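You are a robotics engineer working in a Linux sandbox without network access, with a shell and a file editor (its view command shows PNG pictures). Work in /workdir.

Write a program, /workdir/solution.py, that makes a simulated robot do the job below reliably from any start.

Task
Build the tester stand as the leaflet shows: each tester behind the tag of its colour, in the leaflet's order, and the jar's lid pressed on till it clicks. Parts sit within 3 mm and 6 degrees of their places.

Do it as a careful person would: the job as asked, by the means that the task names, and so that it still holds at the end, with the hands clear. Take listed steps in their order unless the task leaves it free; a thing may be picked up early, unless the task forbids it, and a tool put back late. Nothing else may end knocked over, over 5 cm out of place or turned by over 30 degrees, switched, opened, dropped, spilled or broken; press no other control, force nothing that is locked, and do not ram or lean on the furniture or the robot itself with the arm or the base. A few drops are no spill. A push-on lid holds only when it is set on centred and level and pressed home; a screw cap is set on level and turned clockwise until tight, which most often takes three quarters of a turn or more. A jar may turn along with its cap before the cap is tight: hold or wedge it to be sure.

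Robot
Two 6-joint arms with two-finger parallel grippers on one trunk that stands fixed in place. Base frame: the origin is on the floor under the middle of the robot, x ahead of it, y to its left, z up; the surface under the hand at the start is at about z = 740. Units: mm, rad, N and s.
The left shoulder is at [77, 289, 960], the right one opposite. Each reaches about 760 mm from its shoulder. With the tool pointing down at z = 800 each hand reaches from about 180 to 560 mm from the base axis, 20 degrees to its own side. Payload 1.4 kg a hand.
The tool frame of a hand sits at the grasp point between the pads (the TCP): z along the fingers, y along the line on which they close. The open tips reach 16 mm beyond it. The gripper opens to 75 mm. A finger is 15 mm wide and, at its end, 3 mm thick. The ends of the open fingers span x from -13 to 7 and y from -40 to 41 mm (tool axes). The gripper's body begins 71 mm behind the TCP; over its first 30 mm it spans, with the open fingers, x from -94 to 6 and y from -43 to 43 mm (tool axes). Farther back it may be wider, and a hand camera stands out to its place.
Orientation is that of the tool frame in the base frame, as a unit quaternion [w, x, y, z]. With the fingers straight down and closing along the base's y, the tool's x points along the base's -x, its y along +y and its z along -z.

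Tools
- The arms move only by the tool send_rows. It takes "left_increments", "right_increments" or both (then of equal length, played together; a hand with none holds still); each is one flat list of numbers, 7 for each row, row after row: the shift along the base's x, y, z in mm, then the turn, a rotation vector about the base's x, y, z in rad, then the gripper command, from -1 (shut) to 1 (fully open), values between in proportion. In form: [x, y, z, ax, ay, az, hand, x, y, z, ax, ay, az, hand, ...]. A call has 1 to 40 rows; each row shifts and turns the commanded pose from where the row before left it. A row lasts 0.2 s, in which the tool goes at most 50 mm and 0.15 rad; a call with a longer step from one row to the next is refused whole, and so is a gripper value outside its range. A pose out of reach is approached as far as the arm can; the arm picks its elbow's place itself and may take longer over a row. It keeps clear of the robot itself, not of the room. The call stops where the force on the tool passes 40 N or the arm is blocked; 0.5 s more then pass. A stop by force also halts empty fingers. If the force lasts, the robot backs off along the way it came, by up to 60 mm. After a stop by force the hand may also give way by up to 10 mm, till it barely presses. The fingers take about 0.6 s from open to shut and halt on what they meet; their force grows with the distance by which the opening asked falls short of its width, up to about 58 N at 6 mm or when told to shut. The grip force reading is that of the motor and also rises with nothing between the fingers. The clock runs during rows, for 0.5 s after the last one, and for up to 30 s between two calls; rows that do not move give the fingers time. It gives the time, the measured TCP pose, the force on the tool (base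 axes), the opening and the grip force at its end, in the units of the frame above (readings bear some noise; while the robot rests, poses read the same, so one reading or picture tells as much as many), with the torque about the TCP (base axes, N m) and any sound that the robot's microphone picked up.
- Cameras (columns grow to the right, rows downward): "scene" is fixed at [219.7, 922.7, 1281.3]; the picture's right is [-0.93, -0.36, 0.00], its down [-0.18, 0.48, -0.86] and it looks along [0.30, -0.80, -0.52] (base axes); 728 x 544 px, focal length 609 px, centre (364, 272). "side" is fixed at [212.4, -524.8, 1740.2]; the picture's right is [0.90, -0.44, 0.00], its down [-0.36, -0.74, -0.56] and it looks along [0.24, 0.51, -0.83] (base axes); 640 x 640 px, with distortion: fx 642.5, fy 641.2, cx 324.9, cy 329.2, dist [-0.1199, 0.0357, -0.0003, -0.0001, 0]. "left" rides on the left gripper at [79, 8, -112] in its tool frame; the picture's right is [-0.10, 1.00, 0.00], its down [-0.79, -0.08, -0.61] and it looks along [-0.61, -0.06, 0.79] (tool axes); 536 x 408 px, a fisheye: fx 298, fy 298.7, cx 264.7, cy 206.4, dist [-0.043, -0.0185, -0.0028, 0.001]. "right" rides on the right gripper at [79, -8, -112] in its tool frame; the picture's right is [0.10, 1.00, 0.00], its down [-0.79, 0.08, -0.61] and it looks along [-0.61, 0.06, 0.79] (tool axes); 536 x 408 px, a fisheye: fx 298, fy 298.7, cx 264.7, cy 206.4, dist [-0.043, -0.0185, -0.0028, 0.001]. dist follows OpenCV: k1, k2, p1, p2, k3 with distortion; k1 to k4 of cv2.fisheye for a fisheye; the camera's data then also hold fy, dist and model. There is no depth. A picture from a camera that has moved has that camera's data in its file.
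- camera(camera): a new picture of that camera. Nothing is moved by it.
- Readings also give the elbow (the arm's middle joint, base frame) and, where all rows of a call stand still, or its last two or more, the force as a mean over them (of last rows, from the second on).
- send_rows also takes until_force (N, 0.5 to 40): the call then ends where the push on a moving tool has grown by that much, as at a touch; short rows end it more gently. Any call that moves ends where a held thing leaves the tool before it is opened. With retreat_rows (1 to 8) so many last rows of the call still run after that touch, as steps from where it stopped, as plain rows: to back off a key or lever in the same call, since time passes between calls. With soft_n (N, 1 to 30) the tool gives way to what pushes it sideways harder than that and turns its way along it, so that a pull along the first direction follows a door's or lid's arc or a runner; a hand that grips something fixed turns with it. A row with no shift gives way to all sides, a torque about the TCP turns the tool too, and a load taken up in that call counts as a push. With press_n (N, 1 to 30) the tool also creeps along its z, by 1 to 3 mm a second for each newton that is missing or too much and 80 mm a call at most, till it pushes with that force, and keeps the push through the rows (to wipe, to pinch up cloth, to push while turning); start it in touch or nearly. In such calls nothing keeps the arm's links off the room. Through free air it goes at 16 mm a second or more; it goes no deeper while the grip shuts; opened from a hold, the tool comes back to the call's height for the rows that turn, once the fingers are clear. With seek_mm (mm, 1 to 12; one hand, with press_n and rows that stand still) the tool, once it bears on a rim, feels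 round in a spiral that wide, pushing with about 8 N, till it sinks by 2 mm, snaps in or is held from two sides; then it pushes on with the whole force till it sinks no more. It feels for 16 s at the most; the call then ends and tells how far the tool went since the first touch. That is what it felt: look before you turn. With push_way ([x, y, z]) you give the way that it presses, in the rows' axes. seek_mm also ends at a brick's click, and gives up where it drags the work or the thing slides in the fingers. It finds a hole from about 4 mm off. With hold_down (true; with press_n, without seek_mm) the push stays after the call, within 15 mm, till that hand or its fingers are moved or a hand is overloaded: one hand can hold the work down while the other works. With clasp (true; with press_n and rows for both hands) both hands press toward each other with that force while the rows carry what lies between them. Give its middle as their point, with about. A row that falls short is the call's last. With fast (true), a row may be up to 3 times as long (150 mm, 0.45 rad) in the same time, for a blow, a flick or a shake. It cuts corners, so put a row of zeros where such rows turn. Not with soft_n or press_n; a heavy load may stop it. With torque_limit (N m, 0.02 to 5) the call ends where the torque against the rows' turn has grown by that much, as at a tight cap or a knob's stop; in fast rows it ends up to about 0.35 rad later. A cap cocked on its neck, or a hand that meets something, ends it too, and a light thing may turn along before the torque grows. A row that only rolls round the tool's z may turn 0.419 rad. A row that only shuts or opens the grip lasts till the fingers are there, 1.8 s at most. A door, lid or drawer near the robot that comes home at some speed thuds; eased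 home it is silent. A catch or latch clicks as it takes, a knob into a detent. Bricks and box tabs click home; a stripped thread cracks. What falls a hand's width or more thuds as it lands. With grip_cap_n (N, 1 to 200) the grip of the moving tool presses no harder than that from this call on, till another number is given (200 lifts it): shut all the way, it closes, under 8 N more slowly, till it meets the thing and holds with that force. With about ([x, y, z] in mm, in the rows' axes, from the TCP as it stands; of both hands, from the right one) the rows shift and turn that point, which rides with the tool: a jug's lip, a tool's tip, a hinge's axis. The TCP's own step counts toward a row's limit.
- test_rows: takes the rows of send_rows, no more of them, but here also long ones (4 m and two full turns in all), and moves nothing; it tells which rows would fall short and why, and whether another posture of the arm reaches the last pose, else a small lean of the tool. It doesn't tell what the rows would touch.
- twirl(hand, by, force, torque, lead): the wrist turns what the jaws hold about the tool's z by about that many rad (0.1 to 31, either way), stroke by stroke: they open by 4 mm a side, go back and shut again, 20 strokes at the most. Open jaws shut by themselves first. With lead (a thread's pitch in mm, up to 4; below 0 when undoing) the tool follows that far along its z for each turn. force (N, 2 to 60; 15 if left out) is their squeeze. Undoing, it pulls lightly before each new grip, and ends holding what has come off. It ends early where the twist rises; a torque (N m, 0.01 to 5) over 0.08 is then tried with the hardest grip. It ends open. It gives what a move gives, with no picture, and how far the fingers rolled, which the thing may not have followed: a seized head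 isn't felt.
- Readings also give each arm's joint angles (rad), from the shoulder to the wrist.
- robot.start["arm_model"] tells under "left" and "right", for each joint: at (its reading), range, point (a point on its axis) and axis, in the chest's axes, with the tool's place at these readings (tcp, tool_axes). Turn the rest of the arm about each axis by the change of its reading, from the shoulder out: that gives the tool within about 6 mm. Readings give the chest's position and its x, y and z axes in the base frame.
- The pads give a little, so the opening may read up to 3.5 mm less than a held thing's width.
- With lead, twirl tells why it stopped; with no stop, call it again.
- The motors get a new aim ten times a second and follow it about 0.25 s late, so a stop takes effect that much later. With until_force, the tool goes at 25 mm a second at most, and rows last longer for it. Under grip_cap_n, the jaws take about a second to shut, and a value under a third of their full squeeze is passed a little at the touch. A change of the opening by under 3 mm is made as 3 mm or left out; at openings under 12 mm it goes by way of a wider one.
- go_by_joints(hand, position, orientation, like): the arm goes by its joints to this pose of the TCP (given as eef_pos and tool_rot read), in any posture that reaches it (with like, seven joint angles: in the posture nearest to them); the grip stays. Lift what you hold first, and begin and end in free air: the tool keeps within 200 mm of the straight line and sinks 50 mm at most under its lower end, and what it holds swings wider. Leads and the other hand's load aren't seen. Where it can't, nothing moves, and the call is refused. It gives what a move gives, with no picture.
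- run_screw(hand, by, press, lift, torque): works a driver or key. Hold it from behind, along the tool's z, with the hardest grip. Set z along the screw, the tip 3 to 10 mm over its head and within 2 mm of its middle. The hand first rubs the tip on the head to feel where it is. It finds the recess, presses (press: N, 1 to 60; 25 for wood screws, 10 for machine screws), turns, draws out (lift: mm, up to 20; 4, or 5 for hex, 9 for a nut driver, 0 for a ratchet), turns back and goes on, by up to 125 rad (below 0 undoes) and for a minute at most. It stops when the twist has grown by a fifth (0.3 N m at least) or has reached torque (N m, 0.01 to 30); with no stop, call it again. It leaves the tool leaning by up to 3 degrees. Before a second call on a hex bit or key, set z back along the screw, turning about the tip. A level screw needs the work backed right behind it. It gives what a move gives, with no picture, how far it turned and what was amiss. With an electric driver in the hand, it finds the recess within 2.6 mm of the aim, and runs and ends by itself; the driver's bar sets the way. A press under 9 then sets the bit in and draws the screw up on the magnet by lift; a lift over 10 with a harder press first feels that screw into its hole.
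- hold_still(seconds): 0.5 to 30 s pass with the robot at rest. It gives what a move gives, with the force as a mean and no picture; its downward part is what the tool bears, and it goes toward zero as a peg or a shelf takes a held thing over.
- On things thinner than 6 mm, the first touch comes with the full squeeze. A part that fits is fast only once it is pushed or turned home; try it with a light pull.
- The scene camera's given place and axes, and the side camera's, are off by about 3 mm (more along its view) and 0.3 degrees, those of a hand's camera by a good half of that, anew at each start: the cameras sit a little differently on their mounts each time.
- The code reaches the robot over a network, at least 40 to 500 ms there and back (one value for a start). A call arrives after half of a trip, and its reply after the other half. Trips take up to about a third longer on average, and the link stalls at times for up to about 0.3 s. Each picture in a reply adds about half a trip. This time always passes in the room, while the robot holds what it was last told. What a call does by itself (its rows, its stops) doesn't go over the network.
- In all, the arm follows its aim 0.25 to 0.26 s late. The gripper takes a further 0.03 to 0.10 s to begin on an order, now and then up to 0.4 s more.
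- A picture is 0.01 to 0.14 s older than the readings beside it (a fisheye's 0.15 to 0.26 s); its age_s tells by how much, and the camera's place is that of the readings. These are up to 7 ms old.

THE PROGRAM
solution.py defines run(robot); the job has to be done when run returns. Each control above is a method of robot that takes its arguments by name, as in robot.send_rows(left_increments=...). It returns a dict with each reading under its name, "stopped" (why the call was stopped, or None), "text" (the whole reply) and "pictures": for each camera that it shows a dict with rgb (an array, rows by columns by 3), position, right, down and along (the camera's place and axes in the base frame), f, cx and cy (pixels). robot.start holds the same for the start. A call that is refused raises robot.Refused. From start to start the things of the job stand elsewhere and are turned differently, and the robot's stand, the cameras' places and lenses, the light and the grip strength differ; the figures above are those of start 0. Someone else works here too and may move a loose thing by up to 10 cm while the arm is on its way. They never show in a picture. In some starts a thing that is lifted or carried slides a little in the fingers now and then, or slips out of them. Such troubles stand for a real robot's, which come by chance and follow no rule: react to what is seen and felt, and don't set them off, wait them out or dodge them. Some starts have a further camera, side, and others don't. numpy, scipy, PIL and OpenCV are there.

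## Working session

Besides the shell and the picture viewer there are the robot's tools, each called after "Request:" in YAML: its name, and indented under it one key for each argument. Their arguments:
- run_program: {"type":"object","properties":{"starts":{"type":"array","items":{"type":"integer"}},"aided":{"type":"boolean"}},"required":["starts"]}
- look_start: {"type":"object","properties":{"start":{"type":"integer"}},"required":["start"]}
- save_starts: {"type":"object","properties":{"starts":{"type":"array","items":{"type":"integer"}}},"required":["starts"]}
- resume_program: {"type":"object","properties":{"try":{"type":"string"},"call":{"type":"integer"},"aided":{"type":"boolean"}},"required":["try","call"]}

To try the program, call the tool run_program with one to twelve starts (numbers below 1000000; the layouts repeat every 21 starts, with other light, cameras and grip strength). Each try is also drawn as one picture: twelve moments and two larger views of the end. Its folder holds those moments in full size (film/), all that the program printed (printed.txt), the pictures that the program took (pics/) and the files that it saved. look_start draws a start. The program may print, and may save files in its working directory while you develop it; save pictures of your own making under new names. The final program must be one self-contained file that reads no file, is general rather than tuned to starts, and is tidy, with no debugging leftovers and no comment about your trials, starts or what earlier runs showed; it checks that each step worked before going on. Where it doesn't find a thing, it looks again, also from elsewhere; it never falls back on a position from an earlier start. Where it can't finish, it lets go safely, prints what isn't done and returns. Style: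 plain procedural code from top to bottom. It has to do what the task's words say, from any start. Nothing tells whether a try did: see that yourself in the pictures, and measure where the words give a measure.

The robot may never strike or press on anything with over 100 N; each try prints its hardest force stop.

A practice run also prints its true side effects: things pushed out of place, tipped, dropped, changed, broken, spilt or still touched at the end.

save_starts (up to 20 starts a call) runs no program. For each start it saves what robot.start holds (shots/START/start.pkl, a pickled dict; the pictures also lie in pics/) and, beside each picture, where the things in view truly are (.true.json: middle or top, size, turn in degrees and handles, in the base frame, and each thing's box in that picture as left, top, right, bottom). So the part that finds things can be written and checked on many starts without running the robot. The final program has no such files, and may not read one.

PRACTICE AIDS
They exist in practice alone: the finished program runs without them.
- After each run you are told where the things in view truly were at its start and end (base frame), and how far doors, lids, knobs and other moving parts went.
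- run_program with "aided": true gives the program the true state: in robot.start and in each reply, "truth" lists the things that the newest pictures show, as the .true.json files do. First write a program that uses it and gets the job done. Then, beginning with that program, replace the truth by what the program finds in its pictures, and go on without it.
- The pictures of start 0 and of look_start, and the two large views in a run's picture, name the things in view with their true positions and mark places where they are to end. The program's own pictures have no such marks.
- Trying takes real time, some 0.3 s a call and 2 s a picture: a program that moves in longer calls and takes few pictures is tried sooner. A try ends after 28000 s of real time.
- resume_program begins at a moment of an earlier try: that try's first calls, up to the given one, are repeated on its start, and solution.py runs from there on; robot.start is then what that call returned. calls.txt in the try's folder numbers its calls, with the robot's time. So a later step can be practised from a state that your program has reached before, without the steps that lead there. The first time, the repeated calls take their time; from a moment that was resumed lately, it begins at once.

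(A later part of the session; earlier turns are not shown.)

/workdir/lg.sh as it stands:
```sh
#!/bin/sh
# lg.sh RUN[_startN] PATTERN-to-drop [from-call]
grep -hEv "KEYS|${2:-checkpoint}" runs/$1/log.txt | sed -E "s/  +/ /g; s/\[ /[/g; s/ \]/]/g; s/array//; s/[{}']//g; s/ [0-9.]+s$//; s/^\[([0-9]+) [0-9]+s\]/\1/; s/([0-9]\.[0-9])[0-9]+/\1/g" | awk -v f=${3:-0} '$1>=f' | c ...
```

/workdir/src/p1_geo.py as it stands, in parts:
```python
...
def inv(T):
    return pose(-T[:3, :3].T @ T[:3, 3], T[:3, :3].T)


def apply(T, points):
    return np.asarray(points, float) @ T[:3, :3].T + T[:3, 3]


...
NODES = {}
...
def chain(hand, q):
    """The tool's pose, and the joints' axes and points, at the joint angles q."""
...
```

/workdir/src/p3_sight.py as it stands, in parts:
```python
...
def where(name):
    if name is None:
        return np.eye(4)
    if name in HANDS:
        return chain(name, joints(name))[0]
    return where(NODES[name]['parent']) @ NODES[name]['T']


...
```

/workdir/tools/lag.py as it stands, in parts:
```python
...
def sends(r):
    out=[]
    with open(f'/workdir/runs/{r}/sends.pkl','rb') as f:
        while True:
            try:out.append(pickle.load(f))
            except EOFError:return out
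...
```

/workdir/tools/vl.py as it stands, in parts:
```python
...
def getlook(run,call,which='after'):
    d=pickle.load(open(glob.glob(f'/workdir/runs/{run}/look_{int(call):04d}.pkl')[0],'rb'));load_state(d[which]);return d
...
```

Request:
run_program:
  starts: [52,53,54,55,56,57,58,59,60,61,62,63]
  aided: true

```text
start 52: the program ran to its end; ended at 1392 s after 736 calls; force stops 0; side effects: none; picture: runs/042_start52/film.png
truly, at the start (base frame, mm): pink stone plinth middle [485.0, 118.0, 750.0], turned -2.0 degrees; stepped side middle [621.0, 481.0, 825.0], turned 2.0 degrees; stepped side middle [664.0, 483.0, 825.0], turned 2.0 degrees; wooden step middle [441.0, 419.0, 754.0], turned -88.0 degrees; wooden step middle [516.0, 422.0, 754.0], turned -88.0 degrees; name board middle [578.0, 425.0, 778.0], turned -88.0 degrees; red scent tag middle [469.0, -136.0, 763.0], turned -91.0 degrees; red tester middle [582.0, -208.0, 784.0], turned -91.0 degrees; orange scent tag middle [467.0, -276.0, 763.0], turned -91.0 degrees; orange tester middle [643.0, -139.0, 784.0], turned -91.0 degrees; yellow scent tag middle [429.0, -135.0, 763.0], turned -91.0 degrees; yellow tester middle [642.0, -209.0, 784.0], turned -91.0 degrees; green scent tag middle [468.0, -206.0, 763.0], turned -91.0 degrees; green tester middle [581.0, -278.0, 784.0], turned -91.0 degrees; blue scent tag middle [427.0, -275.0, 763.0], turned -91.0 degrees; blue tester middle [641.0, -279.0, 784.0], turned -91.0 degrees
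truly, at the end (base frame, mm): pink stone plinth middle [389.0, 94.0, 750.0], turned -38.0 degrees; stepped side middle [480.0, 57.0, 825.0], turned -38.0 degrees; stepped side middle [331.0, 174.0, 825.0], turned -38.0 degrees; wooden step middle [383.0, 88.0, 798.0], turned -38.0 degrees; wooden step middle [415.0, 128.0, 832.0], turned -38.0 degrees; name board middle [436.0, 155.0, 905.0], turned -38.0 degrees; red scent tag middle [359.0, 151.0, 846.0], turned -38.0 degrees; red tester middle [373.0, 170.0, 864.0], turned -45.0 degrees; orange scent tag middle [405.0, 116.0, 846.0], turned -38.0 degrees; orange tester middle [419.0, 133.0, 864.0], turned -56.0 degrees; yellow scent tag middle [451.0, 80.0, 846.0], turned -38.0 degrees; yellow tester middle [465.0, 98.0, 864.0], turned -56.0 degrees; green scent tag middle [328.0, 111.0, 812.0], turned -38.0 degrees; green tester middle [342.0, 129.0, 830.0], turned -37.0 degrees; blue scent tag middle [374.0, 75.0, 812.0], turned -38.0 degrees; blue tester middle [388.0, 94.0, 830.0], turned -43.0 degrees
Trying again, as the fingers missed the board.
Trying again, as the board lies out of reach.
Trying again, as the tester green has slid in the fingers.
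Trying again, as the tester green has slid in the fingers.
Trying again, as the lid is not where it was.
The tester stand is built.

start 53: the program ran to its end; ended at 1213 s after 618 calls; force stops 0; side effects: none; picture: runs/042_start53/film.png
truly, at the start (base frame, mm): pink stone plinth middle [542.0, 142.0, 750.0], turned -96.0 degrees; stepped side middle [620.0, 476.0, 825.0], turned -3.0 degrees; stepped side middle [663.0, 474.0, 825.0], turned -3.0 degrees; wooden step middle [307.0, 339.0, 748.0], turned -69.0 degrees; wooden step middle [475.0, 415.0, 754.0], turned -83.0 degrees; name board middle [572.0, 423.0, 778.0], turned -93.0 degrees; red scent tag middle [469.0, -129.0, 763.0], turned -91.0 degrees; red tester middle [582.0, -202.0, 784.0], turned -91.0 degrees; orange scent tag middle [466.0, -269.0, 763.0], turned -91.0 degrees; orange tester middle [643.0, -133.0, 784.0], turned -91.0 degrees; yellow scent tag middle [429.0, -129.0, 763.0], turned -91.0 degrees; yellow tester middle [642.0, -203.0, 784.0], turned -91.0 degrees; green scent tag middle [468.0, -199.0, 763.0], turned -91.0 degrees; green tester middle [580.0, -272.0, 784.0], turned -91.0 degrees; blue scent tag middle [426.0, -269.0, 763.0], turned -91.0 degrees; blue tester middle [640.0, -273.0, 784.0], turned -91.0 degrees
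truly, at the end (base frame, mm): pink stone plinth middle [403.0, 112.0, 750.0], turned -49.0 degrees; stepped side middle [486.0, 58.0, 825.0], turned -49.0 degrees; stepped side middle [361.0, 201.0, 825.0], turned -49.0 degrees; wooden step middle [397.0, 106.0, 798.0], turned -49.0 degrees; wooden step middle [435.0, 140.0, 832.0], turned -49.0 degrees; name board middle [461.0, 163.0, 905.0], turned -49.0 degrees; red scent tag middle [385.0, 173.0, 846.0], turned -49.0 degrees; red tester middle [402.0, 187.0, 864.0], turned -47.0 degrees; orange scent tag middle [423.0, 129.0, 846.0], turned -49.0 degrees; orange tester middle [441.0, 145.0, 864.0], turned -58.0 degrees; yellow scent tag middle [461.0, 86.0, 846.0], turned -49.0 degrees; yellow tester middle [479.0, 101.0, 864.0], turned -57.0 degrees; green scent tag middle [346.0, 139.0, 812.0], turned -49.0 degrees; green tester middle [364.0, 154.0, 830.0], turned -39.0 degrees; blue scent tag middle [385.0, 96.0, 812.0], turned -49.0 degrees; blue tester middle [402.0, 110.0, 830.0], turned -44.0 degrees
The tester stand is built.

start 54: the program ran to its end; ended at 1136 s after 661 calls; force stops 0; side effects: none; picture: runs/042_start54/film.png
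truly, at the start (base frame, mm): pink stone plinth middle [479.0, 122.0, 750.0], turned -58.0 degrees; stepped side middle [578.0, 504.0, 825.0], turned -4.0 degrees; stepped side middle [620.0, 501.0, 825.0], turned -4.0 degrees; wooden step middle [391.0, 462.0, 754.0], turned -94.0 degrees; wooden step middle [467.0, 456.0, 754.0], turned -94.0 degrees; name board middle [529.0, 452.0, 778.0], turned -94.0 degrees; red scent tag middle [484.0, -121.0, 763.0], turned -91.0 degrees; red tester middle [596.0, -194.0, 784.0], turned -91.0 degrees; orange scent tag middle [481.0, -261.0, 763.0], turned -91.0 degrees; orange tester middle [658.0, -125.0, 784.0], turned -91.0 degrees; yellow scent tag middle [444.0, -121.0, 763.0], turned -91.0 degrees; yellow tester middle [656.0, -195.0, 784.0], turned -91.0 degrees; green scent tag middle [482.0, -191.0, 763.0], turned -91.0 degrees; green tester middle [595.0, -264.0, 784.0], turned -91.0 degrees; blue scent tag middle [441.0, -261.0, 763.0], turned -91.0 degrees; blue tester middle [655.0, -265.0, 784.0], turned -91.0 degrees
truly, at the end (base frame, mm): pink stone plinth middle [410.0, 129.0, 750.0], turned -42.0 degrees; stepped side middle [499.0, 87.0, 825.0], turned -42.0 degrees; stepped side middle [358.0, 214.0, 825.0], turned -42.0 degrees; wooden step middle [439.0, 162.0, 832.0], turned -42.0 degrees; wooden step middle [405.0, 124.0, 798.0], turned -42.0 degrees; name board middle [462.0, 188.0, 905.0], turned -42.0 degrees; red scent tag middle [386.0, 189.0, 846.0], turned -42.0 degrees; red tester middle [401.0, 205.0, 864.0], turned -46.0 degrees; orange scent tag middle [429.0, 150.0, 846.0], turned -42.0 degrees; orange tester middle [444.0, 166.0, 864.0], turned -56.0 degrees; yellow scent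 tag middle [472.0, 111.0, 846.0], turned -42.0 degrees; yellow tester middle [487.0, 128.0, 864.0], turned -56.0 degrees; green scent tag middle [351.0, 150.0, 812.0], turned -42.0 degrees; green tester middle [367.0, 168.0, 830.0], turned -39.0 degrees; blue scent tag middle [394.0, 112.0, 812.0], turned -42.0 degrees; blue tester middle [410.0, 130.0, 830.0], turned -43.0 degrees
Trying again, as the jar has shifted.
The tester stand is built.

start 55: the program ran to its end; ended at 1424 s after 776 calls; force stops 0; side effects: none; picture: runs/042_start55/film.png
truly, at the start (base frame, mm): pink stone plinth middle [481.0, 27.0, 750.0], turned 179.0 degrees; stepped side middle [633.0, 417.0, 825.0], turned 0.0 degrees; stepped side middle [676.0, 417.0, 825.0], turned 0.0 degrees; wooden step middle [291.0, 267.0, 748.0], turned 105.0 degrees; wooden step middle [526.0, 363.0, 754.0], turned -90.0 degrees; name board middle [588.0, 362.0, 778.0], turned -90.0 degrees; red scent tag middle [475.0, -214.0, 763.0], turned -92.0 degrees; red tester middle [586.0, -289.0, 784.0], turned -92.0 degrees; orange scent tag middle [469.0, -354.0, 763.0], turned -92.0 degrees; orange tester middle [648.0, -221.0, 784.0], turned -92.0 degrees; yellow scent tag middle [435.0, -213.0, 763.0], turned -92.0 degrees; yellow tester middle [646.0, -291.0, 784.0], turned -92.0 degrees; green scent tag middle [472.0, -284.0, 763.0], turned -92.0 degrees; green tester middle [583.0, -359.0, 784.0], turned -92.0 degrees; blue scent tag middle [429.0, -353.0, 763.0], turned -92.0 degrees; blue tester middle [643.0, -361.0, 784.0], turned -92.0 degrees
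truly, at the end (base frame, mm): pink stone plinth middle [400.0, 20.0, 750.0], turned -53.0 degrees; stepped side middle [479.0, -38.0, 825.0], turned -53.0 degrees; stepped side middle [364.0, 113.0, 825.0], turned -53.0 degrees; wooden step middle [434.0, 46.0, 832.0], turned -53.0 degrees; wooden step middle [394.0, 16.0, 798.0], turned -53.0 degrees; name board middle [461.0, 68.0, 905.0], turned -53.0 degrees; red scent tag middle [386.0, 83.0, 846.0], turned -53.0 degrees; red tester middle [405.0, 97.0, 864.0], turned -45.0 degrees; orange scent tag middle [421.0, 37.0, 846.0], turned -53.0 degrees; orange tester middle [440.0, 51.0, 864.0], turned -59.0 degrees; yellow scent tag middle [456.0, -9.0, 846.0], turned -53.0 degrees; yellow tester middle [475.0, 5.0, 864.0], turned -57.0 degrees; green scent tag middle [347.0, 52.0, 812.0], turned -53.0 degrees; green tester middle [365.0, 66.0, 830.0], turned -36.0 degrees; blue scent tag middle [381.0, 6.0, 812.0], turned -53.0 degrees; blue tester middle [400.0, 20.0, 830.0], turned -43.0 degrees
Trying again, as the fingers missed the plinth.
The tester stand is built.

start 56: the program ran to its end; ended at 1346 s after 719 calls; force stops 0; side effects: none; picture: runs/042_start56/film.png
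truly, at the start (base frame, mm): pink stone plinth middle [557.0, 97.0, 750.0], turned -170.0 degrees; stepped side middle [610.0, 440.0, 825.0], turned 0.0 degrees; stepped side middle [653.0, 440.0, 825.0], turned 0.0 degrees; wooden step middle [309.0, 270.0, 748.0], turned 87.0 degrees; wooden step middle [503.0, 385.0, 754.0], turned -90.0 degrees; name board middle [565.0, 385.0, 778.0], turned -90.0 degrees; red scent tag middle [469.0, -157.0, 763.0], turned -92.0 degrees; red tester middle [581.0, -230.0, 784.0], turned -92.0 degrees; orange scent tag middle [464.0, -296.0, 763.0], turned -92.0 degrees; orange tester middle [643.0, -162.0, 784.0], turned -92.0 degrees; yellow scent tag middle [429.0, -155.0, 763.0], turned -92.0 degrees; yellow tester middle [640.0, -232.0, 784.0], turned -92.0 degrees; green scent tag middle [467.0, -226.0, 763.0], turned -92.0 degrees; green tester middle [578.0, -300.0, 784.0], turned -92.0 degrees; blue scent tag middle [424.0, -295.0, 763.0], turned -92.0 degrees; blue tester middle [638.0, -302.0, 784.0], turned -92.0 degrees
truly, at the end (base frame, mm): pink stone plinth middle [412.0, 71.0, 750.0], turned -51.0 degrees; stepped side middle [492.0, 14.0, 825.0], turned -51.0 degrees; stepped side middle [374.0, 162.0, 825.0], turned -52.0 degrees; wooden step middle [445.0, 97.0, 832.0], turned -51.0 degrees; wooden step middle [405.0, 66.0, 798.0], turned -51.0 degrees; name board middle [472.0, 120.0, 905.0], turned -51.0 degrees; red scent tag middle [396.0, 133.0, 846.0], turned -51.0 degrees; red tester middle [414.0, 147.0, 864.0], turned -60.0 degrees; orange scent tag middle [432.0, 87.0, 846.0], turned -51.0 degrees; orange tester middle [450.0, 102.0, 864.0], turned -59.0 degrees; yellow scent tag middle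 [469.0, 42.0, 846.0], turned -51.0 degrees; yellow tester middle [487.0, 57.0, 864.0], turned -58.0 degrees; green scent tag middle [356.0, 102.0, 812.0], turned -51.0 degrees; green tester middle [374.0, 116.0, 830.0], turned -39.0 degrees; blue scent tag middle [393.0, 56.0, 812.0], turned -51.0 degrees; blue tester middle [411.0, 71.0, 830.0], turned -45.0 degrees
The tester stand is built.

start 57: the program ran to its end; ended at 1195 s after 658 calls; force stops 0; side effects: none; picture: runs/042_start57/film.png
truly, at the start (base frame, mm): pink stone plinth middle [497.0, 123.0, 750.0], turned -92.0 degrees; stepped side middle [623.0, 492.0, 825.0], turned 1.0 degrees; stepped side middle [666.0, 493.0, 825.0], turned 1.0 degrees; wooden step middle [442.0, 433.0, 754.0], turned -89.0 degrees; wooden step middle [518.0, 435.0, 754.0], turned -89.0 degrees; name board middle [580.0, 436.0, 778.0], turned -89.0 degrees; red scent tag middle [481.0, -107.0, 763.0], turned -93.0 degrees; red tester middle [591.0, -183.0, 784.0], turned -93.0 degrees; orange scent tag middle [473.0, -247.0, 763.0], turned -93.0 degrees; orange tester middle [655.0, -116.0, 784.0], turned -93.0 degrees; yellow scent tag middle [441.0, -105.0, 763.0], turned -93.0 degrees; yellow tester middle [651.0, -186.0, 784.0], turned -93.0 degrees; green scent tag middle [477.0, -177.0, 763.0], turned -93.0 degrees; green tester middle [587.0, -253.0, 784.0], turned -93.0 degrees; blue scent tag middle [433.0, -245.0, 763.0], turned -93.0 degrees; blue tester middle [647.0, -256.0, 784.0], turned -93.0 degrees
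truly, at the end (base frame, mm): pink stone plinth middle [384.0, 123.0, 750.0], turned -50.0 degrees; stepped side middle [466.0, 68.0, 825.0], turned -50.0 degrees; stepped side middle [343.0, 213.0, 825.0], turned -50.0 degrees; wooden step middle [417.0, 151.0, 832.0], turned -50.0 degrees; wooden step middle [378.0, 118.0, 798.0], turned -50.0 degrees; name board middle [443.0, 174.0, 905.0], turned -50.0 degrees; red scent tag middle [366.0, 184.0, 846.0], turned -50.0 degrees; red tester middle [384.0, 199.0, 864.0], turned -48.0 degrees; orange scent tag middle [404.0, 141.0, 846.0], turned -50.0 degrees; orange tester middle [422.0, 155.0, 864.0], turned -70.0 degrees; yellow scent tag middle [442.0, 96.0, 846.0], turned -50.0 degrees; yellow tester middle [460.0, 111.0, 864.0], turned -57.0 degrees; green scent tag middle [328.0, 152.0, 812.0], turned -50.0 degrees; green tester middle [345.0, 167.0, 830.0], turned -41.0 degrees; blue scent tag middle [365.0, 108.0, 812.0], turned -50.0 degrees; blue tester middle [383.0, 122.0, 830.0], turned -46.0 degrees
The tester stand is built.

start 58: the program ran to its end; ended at 1472 s after 718 calls; force stops 0; side effects: none; picture: runs/042_start58/film.png
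truly, at the start (base frame, mm): pink stone plinth middle [496.0, 30.0, 750.0], turned 154.0 degrees; stepped side middle [607.0, 430.0, 825.0], turned 3.0 degrees; stepped side middle [650.0, 432.0, 825.0], turned 3.0 degrees; wooden step middle [312.0, 345.0, 748.0], turned -85.0 degrees; wooden step middle [502.0, 370.0, 754.0], turned -87.0 degrees; name board middle [564.0, 373.0, 778.0], turned -87.0 degrees; red scent tag middle [473.0, -222.0, 763.0], turned -88.0 degrees; red tester middle [589.0, -287.0, 784.0], turned -88.0 degrees; orange scent tag middle [478.0, -362.0, 763.0], turned -88.0 degrees; orange tester middle [647.0, -215.0, 784.0], turned -88.0 degrees; yellow scent tag middle [433.0, -224.0, 763.0], turned -88.0 degrees; yellow tester middle [649.0, -285.0, 784.0], turned -88.0 degrees; green scent tag middle [475.0, -292.0, 763.0], turned -88.0 degrees; green tester middle [592.0, -357.0, 784.0], turned -88.0 degrees; blue scent tag middle [438.0, -363.0, 763.0], turned -88.0 degrees; blue tester middle [652.0, -355.0, 784.0], turned -88.0 degrees
truly, at the end (base frame, mm): pink stone plinth middle [402.0, 47.0, 750.0], turned -47.0 degrees; stepped side middle [487.0, -3.0, 825.0], turned -47.0 degrees; stepped side middle [357.0, 136.0, 825.0], turned -47.0 degrees; wooden step middle [434.0, 77.0, 832.0], turned -47.0 degrees; wooden step middle [397.0, 42.0, 798.0], turned -47.0 degrees; name board middle [458.0, 101.0, 905.0], turned -47.0 degrees; red scent tag middle [382.0, 108.0, 846.0], turned -47.0 degrees; red tester middle [399.0, 124.0, 864.0], turned -36.0 degrees; orange scent tag middle [421.0, 65.0, 846.0], turned -47.0 degrees; orange tester middle [439.0, 82.0, 864.0], turned -53.0 degrees; yellow scent tag middle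 [462.0, 23.0, 846.0], turned -47.0 degrees; yellow tester middle [479.0, 39.0, 864.0], turned -50.0 degrees; green scent tag middle [345.0, 73.0, 812.0], turned -47.0 degrees; green tester middle [362.0, 89.0, 830.0], turned -29.0 degrees; blue scent tag middle [385.0, 31.0, 812.0], turned -47.0 degrees; blue tester middle [402.0, 48.0, 830.0], turned -36.0 degrees
Trying again, as the jar is not where it was.
The tester stand is built.

start 59: the program ran to its end; ended at 1181 s after 705 calls; force stops 0; side effects: none; picture: runs/042_start59/film.png
truly, at the start (base frame, mm): pink stone plinth middle [512.0, 90.0, 750.0], turned -39.0 degrees; stepped side middle [616.0, 443.0, 825.0], turned -2.0 degrees; stepped side middle [659.0, 441.0, 825.0], turned -2.0 degrees; wooden step middle [431.0, 395.0, 754.0], turned -92.0 degrees; wooden step middle [507.0, 392.0, 754.0], turned -92.0 degrees; name board middle [569.0, 390.0, 778.0], turned -92.0 degrees; red scent tag middle [465.0, -155.0, 763.0], turned -90.0 degrees; red tester middle [579.0, -225.0, 784.0], turned -90.0 degrees; orange scent tag middle [465.0, -295.0, 763.0], turned -90.0 degrees; orange tester middle [639.0, -155.0, 784.0], turned -90.0 degrees; yellow scent tag middle [425.0, -155.0, 763.0], turned -90.0 degrees; yellow tester middle [639.0, -225.0, 784.0], turned -90.0 degrees; green scent tag middle [465.0, -225.0, 763.0], turned -90.0 degrees; green tester middle [579.0, -295.0, 784.0], turned -90.0 degrees; blue scent tag middle [425.0, -295.0, 763.0], turned -90.0 degrees; blue tester middle [639.0, -295.0, 784.0], turned -90.0 degrees
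truly, at the end (base frame, mm): pink stone plinth middle [405.0, 84.0, 750.0], turned -36.0 degrees; stepped side middle [498.0, 50.0, 825.0], turned -37.0 degrees; stepped side middle [345.0, 163.0, 825.0], turned -36.0 degrees; wooden step middle [431.0, 118.0, 832.0], turned -37.0 degrees; wooden step middle [400.0, 78.0, 798.0], turned -37.0 degrees; name board middle [451.0, 147.0, 905.0], turned -37.0 degrees; red scent tag middle [375.0, 140.0, 846.0], turned -37.0 degrees; red tester middle [389.0, 159.0, 864.0], turned -44.0 degrees; orange scent tag middle [422.0, 106.0, 846.0], turned -37.0 degrees; orange tester middle [436.0, 124.0, 864.0], turned -55.0 degrees; yellow scent tag middle [468.0, 71.0, 846.0], turned -37.0 degrees; yellow tester middle [482.0, 89.0, 864.0], turned -42.0 degrees; green scent tag middle [344.0, 99.0, 812.0], turned -37.0 degrees; green tester middle [357.0, 118.0, 830.0], turned -96.0 degrees; blue scent tag middle [391.0, 65.0, 812.0], turned -37.0 degrees; blue tester middle [405.0, 84.0, 830.0], turned -42.0 degrees
Trying again, as the tester green has slid in the fingers.
The tester stand is built.

start 60: the program ran to its end; ended at 1401 s after 732 calls; force stops 0; side effects: none; picture: runs/042_start60/film.png
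truly, at the start (base frame, mm): pink stone plinth middle [490.0, 180.0, 750.0], turned -161.0 degrees; stepped side middle [632.0, 526.0, 825.0], turned 0.0 degrees; stepped side middle [675.0, 526.0, 825.0], turned 0.0 degrees; wooden step middle [448.0, 472.0, 754.0], turned -90.0 degrees; wooden step middle [524.0, 472.0, 754.0], turned -90.0 degrees; name board middle [586.0, 471.0, 778.0], turned -90.0 degrees; red scent tag middle [465.0, -115.0, 763.0], turned -85.0 degrees; red tester middle [585.0, -175.0, 784.0], turned -85.0 degrees; orange scent tag middle [477.0, -254.0, 763.0], turned -85.0 degrees; orange tester middle [639.0, -100.0, 784.0], turned -85.0 degrees; yellow scent tag middle [425.0, -118.0, 763.0], turned -85.0 degrees; yellow tester middle [644.0, -170.0, 784.0], turned -85.0 degrees; green scent tag middle [471.0, -184.0, 763.0], turned -85.0 degrees; green tester middle [590.0, -245.0, 784.0], turned -85.0 degrees; blue scent tag middle [437.0, -257.0, 763.0], turned -85.0 degrees; blue tester middle [650.0, -240.0, 784.0], turned -85.0 degrees
truly, at the end (base frame, mm): pink stone plinth middle [384.0, 150.0, 750.0], turned -52.0 degrees; stepped side middle [464.0, 92.0, 825.0], turned -52.0 degrees; stepped side middle [346.0, 241.0, 825.0], turned -52.0 degrees; wooden step middle [417.0, 176.0, 832.0], turned -52.0 degrees; wooden step middle [378.0, 145.0, 798.0], turned -51.0 degrees; name board middle [444.0, 198.0, 905.0], turned -52.0 degrees; red scent tag middle [369.0, 211.0, 846.0], turned -51.0 degrees; red tester middle [387.0, 226.0, 864.0], turned -40.0 degrees; orange scent tag middle [404.0, 165.0, 846.0], turned -52.0 degrees; orange tester middle [423.0, 180.0, 864.0], turned -63.0 degrees; yellow scent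 tag middle [441.0, 121.0, 846.0], turned -52.0 degrees; yellow tester middle [460.0, 135.0, 864.0], turned -51.0 degrees; green scent tag middle [329.0, 180.0, 812.0], turned -51.0 degrees; green tester middle [347.0, 194.0, 830.0], turned -32.0 degrees; blue scent tag middle [365.0, 135.0, 812.0], turned -51.0 degrees; blue tester middle [384.0, 150.0, 830.0], turned -37.0 degrees
Trying again, as the plinth is not where it was.
Trying again, as the step 1 slipped out of the fingers.
The tester stand is built.

start 61: the program ran to its end; ended at 1231 s after 692 calls; force stops 0; side effects: none; picture: runs/042_start61/film.png
truly, at the start (base frame, mm): pink stone plinth middle [526.0, 166.0, 750.0], turned -176.0 degrees; stepped side middle [586.0, 496.0, 825.0], turned 3.0 degrees; stepped side middle [629.0, 497.0, 825.0], turned 3.0 degrees; wooden step middle [406.0, 433.0, 754.0], turned -87.0 degrees; wooden step middle [482.0, 436.0, 754.0], turned -87.0 degrees; name board middle [544.0, 439.0, 778.0], turned -87.0 degrees; red scent tag middle [470.0, -115.0, 763.0], turned -87.0 degrees; red tester middle [588.0, -179.0, 784.0], turned -87.0 degrees; orange scent tag middle [478.0, -255.0, 763.0], turned -87.0 degrees; orange tester middle [644.0, -106.0, 784.0], turned -87.0 degrees; yellow scent tag middle [430.0, -117.0, 763.0], turned -87.0 degrees; yellow tester middle [648.0, -176.0, 784.0], turned -87.0 degrees; green scent tag middle [474.0, -185.0, 763.0], turned -87.0 degrees; green tester middle [592.0, -249.0, 784.0], turned -87.0 degrees; blue scent tag middle [438.0, -257.0, 763.0], turned -87.0 degrees; blue tester middle [652.0, -246.0, 784.0], turned -87.0 degrees
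truly, at the end (base frame, mm): pink stone plinth middle [392.0, 124.0, 750.0], turned -41.0 degrees; stepped side middle [482.0, 83.0, 825.0], turned -41.0 degrees; stepped side middle [338.0, 207.0, 825.0], turned -41.0 degrees; wooden step middle [420.0, 156.0, 832.0], turned -40.0 degrees; wooden step middle [387.0, 118.0, 798.0], turned -41.0 degrees; name board middle [442.0, 183.0, 905.0], turned -40.0 degrees; red scent tag middle [365.0, 181.0, 846.0], turned -40.0 degrees; red tester middle [381.0, 199.0, 864.0], turned -43.0 degrees; orange scent tag middle [410.0, 144.0, 846.0], turned -41.0 degrees; orange tester middle [425.0, 161.0, 864.0], turned -53.0 degrees; yellow scent tag middle [454.0, 106.0, 846.0], turned -41.0 degrees; yellow tester middle [469.0, 123.0, 864.0], turned -53.0 degrees; green scent tag middle [333.0, 143.0, 812.0], turned -41.0 degrees; green tester middle [348.0, 161.0, 830.0], turned -34.0 degrees; blue scent tag middle [377.0, 105.0, 812.0], turned -40.0 degrees; blue tester middle [392.0, 124.0, 830.0], turned -41.0 degrees
Trying again, as the fingers missed the board.
The tester stand is built.

start 62: the program ran to its end; ended at 1341 s after 697 calls; force stops 0; side effects: none; picture: runs/042_start62/film.png
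truly, at the start (base frame, mm): pink stone plinth middle [494.0, 23.0, 750.0], turned -21.0 degrees; stepped side middle [621.0, 392.0, 825.0], turned -2.0 degrees; stepped side middle [664.0, 391.0, 825.0], turned -2.0 degrees; wooden step middle [312.0, 368.0, 748.0], turned 110.0 degrees; wooden step middle [512.0, 340.0, 754.0], turned -92.0 degrees; name board middle [574.0, 338.0, 778.0], turned -92.0 degrees; red scent tag middle [481.0, -228.0, 763.0], turned -95.0 degrees; red tester middle [588.0, -308.0, 784.0], turned -95.0 degrees; orange scent tag middle [468.0, -367.0, 763.0], turned -95.0 degrees; orange tester middle [654.0, -244.0, 784.0], turned -95.0 degrees; yellow scent tag middle [441.0, -224.0, 763.0], turned -95.0 degrees; yellow tester middle [647.0, -313.0, 784.0], turned -95.0 degrees; green scent tag middle [474.0, -297.0, 763.0], turned -95.0 degrees; green tester middle [581.0, -378.0, 784.0], turned -95.0 degrees; blue scent tag middle [428.0, -363.0, 763.0], turned -95.0 degrees; blue tester middle [641.0, -383.0, 784.0], turned -95.0 degrees
truly, at the end (base frame, mm): pink stone plinth middle [414.0, 24.0, 750.0], turned -36.0 degrees; stepped side middle [507.0, -9.0, 825.0], turned -36.0 degrees; stepped side middle [354.0, 103.0, 825.0], turned -36.0 degrees; wooden step middle [440.0, 59.0, 832.0], turned -36.0 degrees; wooden step middle [409.0, 18.0, 798.0], turned -36.0 degrees; name board middle [460.0, 87.0, 905.0], turned -36.0 degrees; red scent tag middle [383.0, 80.0, 846.0], turned -36.0 degrees; red tester middle [397.0, 99.0, 864.0], turned -45.0 degrees; orange scent tag middle [431.0, 46.0, 846.0], turned -36.0 degrees; orange tester middle [444.0, 65.0, 864.0], turned -45.0 degrees; yellow scent tag middle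 [477.0, 12.0, 846.0], turned -36.0 degrees; yellow tester middle [491.0, 30.0, 864.0], turned -57.0 degrees; green scent tag middle [353.0, 39.0, 812.0], turned -36.0 degrees; green tester middle [367.0, 58.0, 830.0], turned -37.0 degrees; blue scent tag middle [400.0, 5.0, 812.0], turned -36.0 degrees; blue tester middle [413.0, 23.0, 830.0], turned -45.0 degrees
Trying again, as the lid slipped out of the fingers.
The tester stand is built.

start 63: the program ran to its end; ended at 1466 s after 748 calls; force stops 0; side effects: none; picture: runs/042_start63/film.png
truly, at the start (base frame, mm): pink stone plinth middle [520.0, 94.0, 750.0], turned 31.0 degrees; stepped side middle [619.0, 451.0, 825.0], turned 4.0 degrees; stepped side middle [662.0, 454.0, 825.0], turned 4.0 degrees; wooden step middle [320.0, 409.0, 748.0], turned -101.0 degrees; wooden step middle [516.0, 389.0, 754.0], turned -86.0 degrees; name board middle [578.0, 393.0, 778.0], turned -86.0 degrees; red scent tag middle [475.0, -191.0, 763.0], turned -95.0 degrees; red tester middle [583.0, -270.0, 784.0], turned -95.0 degrees; orange scent tag middle [463.0, -331.0, 763.0], turned -95.0 degrees; orange tester middle [649.0, -206.0, 784.0], turned -95.0 degrees; yellow scent tag middle [435.0, -188.0, 763.0], turned -95.0 degrees; yellow tester middle [643.0, -275.0, 784.0], turned -95.0 degrees; green scent tag middle [469.0, -261.0, 763.0], turned -95.0 degrees; green tester middle [577.0, -340.0, 784.0], turned -95.0 degrees; blue scent tag middle [424.0, -327.0, 763.0], turned -95.0 degrees; blue tester middle [637.0, -345.0, 784.0], turned -95.0 degrees
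truly, at the end (base frame, mm): pink stone plinth middle [411.0, 76.0, 750.0], turned -41.0 degrees; stepped side middle [501.0, 35.0, 825.0], turned -41.0 degrees; stepped side middle [357.0, 158.0, 825.0], turned -41.0 degrees; wooden step middle [439.0, 108.0, 832.0], turned -41.0 degrees; wooden step middle [406.0, 70.0, 798.0], turned -40.0 degrees; name board middle [462.0, 135.0, 905.0], turned -40.0 degrees; red scent tag middle [385.0, 134.0, 846.0], turned -41.0 degrees; red tester middle [400.0, 151.0, 864.0], turned -45.0 degrees; orange scent tag middle [429.0, 96.0, 846.0], turned -41.0 degrees; orange tester middle [444.0, 113.0, 864.0], turned -56.0 degrees; yellow scent tag middle [473.0, 58.0, 846.0], turned -41.0 degrees; yellow tester middle [487.0, 75.0, 864.0], turned -44.0 degrees; green scent tag middle [352.0, 95.0, 812.0], turned -40.0 degrees; green tester middle [367.0, 114.0, 830.0], turned -38.0 degrees; blue scent tag middle [396.0, 58.0, 812.0], turned -40.0 degrees; blue tester middle [410.0, 76.0, 830.0], turned -43.0 degrees
Trying again, as the step 1 slipped out of the fingers.
The tester stand is built.
```

```bash
cd /workdir && for s in 52 61; do echo == $s; ./lg.sh 042_start$s "checkpoint|watch" | awk '/PICK left board/{f=1} f{print} /aimed/{if(f)exit}' | grep -v guess | head -32; done; echo; ./lg.sh 042_start55 "checkpoint|watch|guess" | grep -B7 "missed the plinth"
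```

```text
== 52
161 PICK left board [0. 0. 48.] 0.0 4 0.0
166 look left left tray: 0.8, plinth: 0.9, board: 0.7
169 look left left tray: 0.5, plinth: 0.7, board: 0.7
174 look left left tray: 0.5, plinth: 0.8, board: 0.7
176 shut [1.7 -17.4 -3.5 -3.1 1.2 0.4] 18.9
178 TROUBLE the fingers missed the board
178 ease -54.3
178 rescue -54.3
178 TROUBLE the board lies out of reach
181 look left left tray: 0.6
183 look left left tray: 0.6
185 look left plinth: 0.8, left tray: 0.8, right tray: 0.8
186 look scene left tray: 0.9, plinth: 0.8, right tray: 0.8
188 look left left tray: 0.7
190 look left left tray: 0.6
191 look side right tray: 0.7, plinth: 0.7, left tray: 0.8
193 look left left tray: 0.7, plinth: 0.9, right tray: 0.7
193 REFOUND board True [581. 430. 773.] 3.0 -88.0 (([1. , 5. , -4.6]), 4, -87.0)
193 ease -9.0
193 PICK left board [60. 0. 48.] 8.0 4 -4.0
197 look left left tray: 0.7, plinth: 0.9, board: 0.8
202 look left left tray: 0.8, plinth: 0.9, board: 0.8
209 look left left tray: 0.8, plinth: 0.8, board: 0.7
212 shut [-0.9 1.8 -8.3 -1.0 0.0 0.2] 3.7
220 look left plinth: 0.9, right tray: 0.8, left tray: 0.7, board: 1.0
220 inhand [2.2 -2.5 -1.4 -2.4 -1.7 -0.4]
221 look right plinth: 0.8, right tray: 0.8, left tray: 0.9, board: 0.9
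221 inhand [4.7 3.5 -3.0 2.9 -2.4 -0.1]
223 look left plinth: 0.8, right tray: 0.8, left tray: 0.6, board: 0.9
223 inhand [-0.2 -0.1 -0.1 0.2 0.0 0.1]
224 look right plinth: 0.8, right tray: 0.8, left tray: 0.7, board: 0.9
224 inhand [0.8 0.0 -0.2 0.1 0.1 -0.0]
== 61
193 PICK left board [0. 0. 48.] 4.0 4 0.0
197 look left left tray: 0.7, plinth: 0.7, board: 0.8
202 look left left tray: 0.8, plinth: 0.5, board: 0.6
207 look left left tray: 0.8, plinth: 0.5, board: 0.8
209 shut [-0. -15.2 -6.2 2.5 -0.2 -0.7] 19.0
211 TROUBLE the fingers missed the board
211 ease -4.9
211 PICK left board [20. 0. 48.] 4.0 4 0.0
216 look left left tray: 0.8, plinth: 0.7, board: 0.8
218 look left left tray: 0.1, plinth: 0.7, board: 0.6
223 look left left tray: 0.6, plinth: 0.7, board: 0.9
226 shut [-0.9 -0.0 -2.2 -1.4 0.1 0.2] 3.7
231 look left plinth: 0.9, right tray: 0.8, left tray: 0.8, board: 0.8
231 inhand [-0.1 -0.1 0.0 0.0 0.0 0.0]
232 look right plinth: 0.8, left tray: 0.9, board: 0.9
232 inhand [-1.3 0.6 2.2 0.4 -0.0 0.0]
234 look left plinth: 0.9, right tray: 0.8, left tray: 0.8, board: 0.8
234 inhand [-0.1 -0.0 -0.1 -0.0 -0.0 0.]
235 look right plinth: 0.8, left tray: 0.9, board: 0.9
235 inhand [-0.0 0.1 0. 0.1 0.0 -0.0]
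238 aimed [0.7 -0.3 3.1 0.0 -0.0 -0.1]

23 shut [-0.3 -1.1 -2.6 0.3 0.0 -0.2] 15.6
29 look right left tray: 0.9, plinth: 1.0
29 friction 15.5
29 STROKE left 0 50 [414.6 12.9 -173.9] [407.6 42.6 -163.6]
32 look left right tray: 0.8, plinth: 0.9
35 look left right tray: 0.7, plinth: 0.9
39 shut [-5.6 2.9 -9.0 -0.7 -0.5 0.2] 21.6
41 TROUBLE the fingers missed the plinth
```

```bash
cd /workdir && for s in 52 59; do echo == $s; ./lg.sh 042_start$s "checkpoint|watch|guess" | awk '/PICK right tester green/{f=1} f{print} /DONE tester green/{if(f)exit}' | sed -E 's/(plinth|left tray|right tray): [-0-9.]+, //g' | head -40; done
```

```text
== 52
531 PICK right tester green [0.2 -2.9 71.] 20.0 18 0.0
533 look right tester green: 0.8
536 look right tester green: 0.9
541 look right tester green: 0.8
542 shut [1.4 1. -1.5 -0.3 -0.0 0.2] 17.2
547 look right tester green: 0.7
547 inhand [1.1 -1.2 0.0 -1.2 -1.2 0.5]
549 look right tester green: 0.8
549 inhand [-0.2 1.0 -0.0 0.5 0.3 -0.1]
550 look left tester green: 0.7
550 inhand [-1.9 25.7 7.8 24.6 1.8 -0.2]
550 TROUBLE the tester green has slid in the fingers
553 look right tester green: 0.7
553 inhand [1.5 -23.8 4.4 -20.0 -0.9 0.]
553 TROUBLE the tester green has slid in the fingers
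556 look right tester green: 0.7
556 inhand [-0.3 0.2 -0.2 0.1 0.1 -0.0]
558 look right tester green: 0.7
558 inhand [0.2 -1.2 -0.3 -1.4 -0.2 0.0]
559 look left tester green: 0.6
559 inhand [0.0 -0.5 -0.8 -1.4 -0.1 0.0]
562 aimed [0.8 -0.8 0.1 -0.0 -0.3 -0.0]
563 pressed [1.4 -2.0 -0.9 -0.5 -0.1 0.2] -0.8
565 relaxed [0.2 -1.6 0.5 0.2 -0.0 -0.1]
568 look left tester green: 0.6
569 look right tester green: 0.6
569 DONE tester green [-0.0 0.0 0.0 1.2 -0.5 -1.5] lean 0.1 (([-0.5, -1.3, -0. , 1.]), 0)
== 59
513 PICK right tester green [0. -3. 71.] 20.0 18 0.0
515 look right tester green: 0.7
519 look right tester green: 0.8
524 look right tester green: 0.9
526 shut [0.5 -1.6 1.7 -0.1 -0.1 0.0] 17.3
532 look right tester green: 0.8
532 inhand [0.8 -1.3 1.1 -2.3 -0.5 0.1]
535 look right tester green: 0.7
535 inhand [-0.3 1.3 -0.5 0.3 0.2 -0.0]
536 look left tester green: 0.7
536 inhand [1.1 5.2 -0.1 10.4 -0.6 -0.1]
536 TROUBLE the tester green has slid in the fingers
539 look right tester green: 0.7
539 inhand [-2.3 -1.6 2.6 -4.0 1.5 0.1]
541 look right tester green: 0.7
541 inhand [0.1 0.3 -0.4 -0.5 0.0 -0.0]
542 look left tester green: 0.7
542 inhand [0.0 -2.4 0.3 -1.7 -0.0 -0.0]
545 aimed [-0.3 -0.8 -0.6 -0.1 0.1 0.0]
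546 pressed [1.2 -1.5 1.0 -0.3 -0.1 0.0] 1.1
547 wiggled [1.1 0.2 1.1 -0.1 -0.4 0.0] 1.2
549 relaxed [0.0 0.9 1.1 0.3 -0.3 0.0]
552 look left tester green: 0.8
553 look right tester green: 0.8
553 DONE tester green [-0.1 0.0 -0.0 -1.0 -0.5 59.2] lean 0.1 (([-0.6 , 0.6, -0. , -60.]), 0)
```

```bash
cd /workdir && S=330 python tools/vl.py 042_start52 547::110 550::110 559::110; cp viz/v.png viz/a.png; S=330 python tools/vl.py 042_start59 536::110 542::110; python -c "
import cv2,numpy as np
cv2.imwrite('viz/v.png',np.hstack([cv2.imread('viz/a.png'),cv2.imread('viz/v.png')]))"; cat > tools/t60.py <<'E'
exec(open('/workdir/tools/vl.py').read().split("if __name__")[0])
run,look0,a,b=sys.argv[1],*map(int,sys.argv[2:5]);d=getlook(run,look0);name=d['wanted'][0];W=where(name)
f=open(f'/workdir/runs/{run}/sends.pkl','rb')
while True:
    try:s=pickle.load(f)
    except EOFError:break
    if a<=s['call']<=b:
        h=s['hand'];P=lambda q:apply(inv(W),chain(h,q+NODES[h]['T'])[0][:3,3]).round(1)
        print(s['call'],s['by'],len(s['cmd']),'cmd',P(s['cmd'][-1]),'got',P(s['q1']),'elbow',s['q1'][2].round(2),'dq',((s['cmd'][-1]-s['q1'])*1000).round(),np.round(s['force']))
E
python tools/t60.py 042_start52 169 163 176;  python tools/t60.py 042_start61 202 194 209
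```

```text
167 grip 3 cmd [ -4.6 -10.  101.2] got [ -6.1 -10.8  99.5] elbow 0.44 dq [  2. -15.  23. -15.  -1.  -0.] [ 2.  0. -0.]
168 glide 3 cmd [ -6.6 -19.7  64.3] got [ -5.6 -20.7  64.4] elbow 0.61 dq [ -1.  15. -29.  14.   1.   9.] [-6. -1. -1.]
170 glide 3 cmd [ 4.9  1.8 74.6] got [ -2.9 -10.8  71.8] elbow 0.5 dq [ 14. -17.  25. -60. -11.   3.] [4. 1. 1.]
171 glide 1 cmd [ 6.   5.3 89.7] got [-2.3 -8.4 74. ] elbow 0.55 dq [ 15. -23. -13. -25. -11.  -3.] [-4.  1. -1.]
172 glide 1 cmd [ 7.2  5.3 77.5] got [-1.8 -9.3 77. ] elbow 0.48 dq [ 16. -22.  46. -84. -11.   2.] [1. 0. 3.]
173 glide 6 cmd [ 5.4 -0.8 41. ] got [ -1.4 -12.3  58.2] elbow 0.51 dq [ 12.  21.  26. -83.  -9.  -2.] [-5. -0.  4.]
175 glide 2 cmd [ 4.7 -3.  33.4] got [ -2.1 -16.6  48.8] elbow 0.53 dq [ 13.  22.  17. -82.  -7. -16.] [-3.  0.  4.]
176 glide 2 cmd [ 8.4 -1.9 30.5] got [ -1.2 -17.7  48. ] elbow 0.54 dq [ 13.  32.   3. -82. -23. -19.] [-6.  0.  5.]
194 travel 14 cmd [-4.1 -4.3 97. ] got [ 1.2 -7.4 97. ] elbow 0.55 dq [ -7.   5. -10. -10.   6.  -8.] [-2. -2.  0.]
198 grip 3 cmd [ -1.3  -2.6 100.5] got [ 2.  -6.4 94.1] elbow 0.55 dq [-5. -9. -9. -5.  1. -6.] [3. 0. 0.]
199 glide 3 cmd [ -2.4 -17.4  54.8] got [  1.7 -19.   61.2] elbow 0.75 dq [ -5.  31. -33.   7.   7.  -1.] [-3. -1. -0.]
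203 glide 3 cmd [-2.6 -0.6 72.9] got [  1.  -13.1  68.8] elbow 0.69 dq [ -3.  16. -48. -13.  -1.  -4.] [-6. -1. -1.]
204 glide 2 cmd [-4.3  9.9 91.7] got [  0.3 -11.3  73.1] elbow 0.66 dq [ -3. -23. -26. -48.  -2. -12.] [-5. -1. -3.]
205 glide 2 cmd [-3.5 12.5 93.4] got [  0.5 -11.1  75.2] elbow 0.68 dq [ -2.  -8. -55. -37.  -6. -13.] [-1. -1. -1.]
206 glide 5 cmd [-1.1 -1.3 39.6] got [  1.3 -16.2  57.6] elbow 0.77 dq [ -1.  48. -24. -67.  -3.  -8.] [-2. -1.  6.]
208 glide 2 cmd [ 3.3  1.9 38.3] got [  4.3 -27.8  45.5] elbow 0.54 dq [   6.   23.  -29. -106.   -5.  -14.] [-4.  0.  2.]
209 glide 3 cmd [ 3.7 13.6 56.8] got [  2.4 -13.5  53.3] elbow 0.51 dq [  7.  -8.  -3. -97. -12. -17.] [-6. -0. -0.]
```

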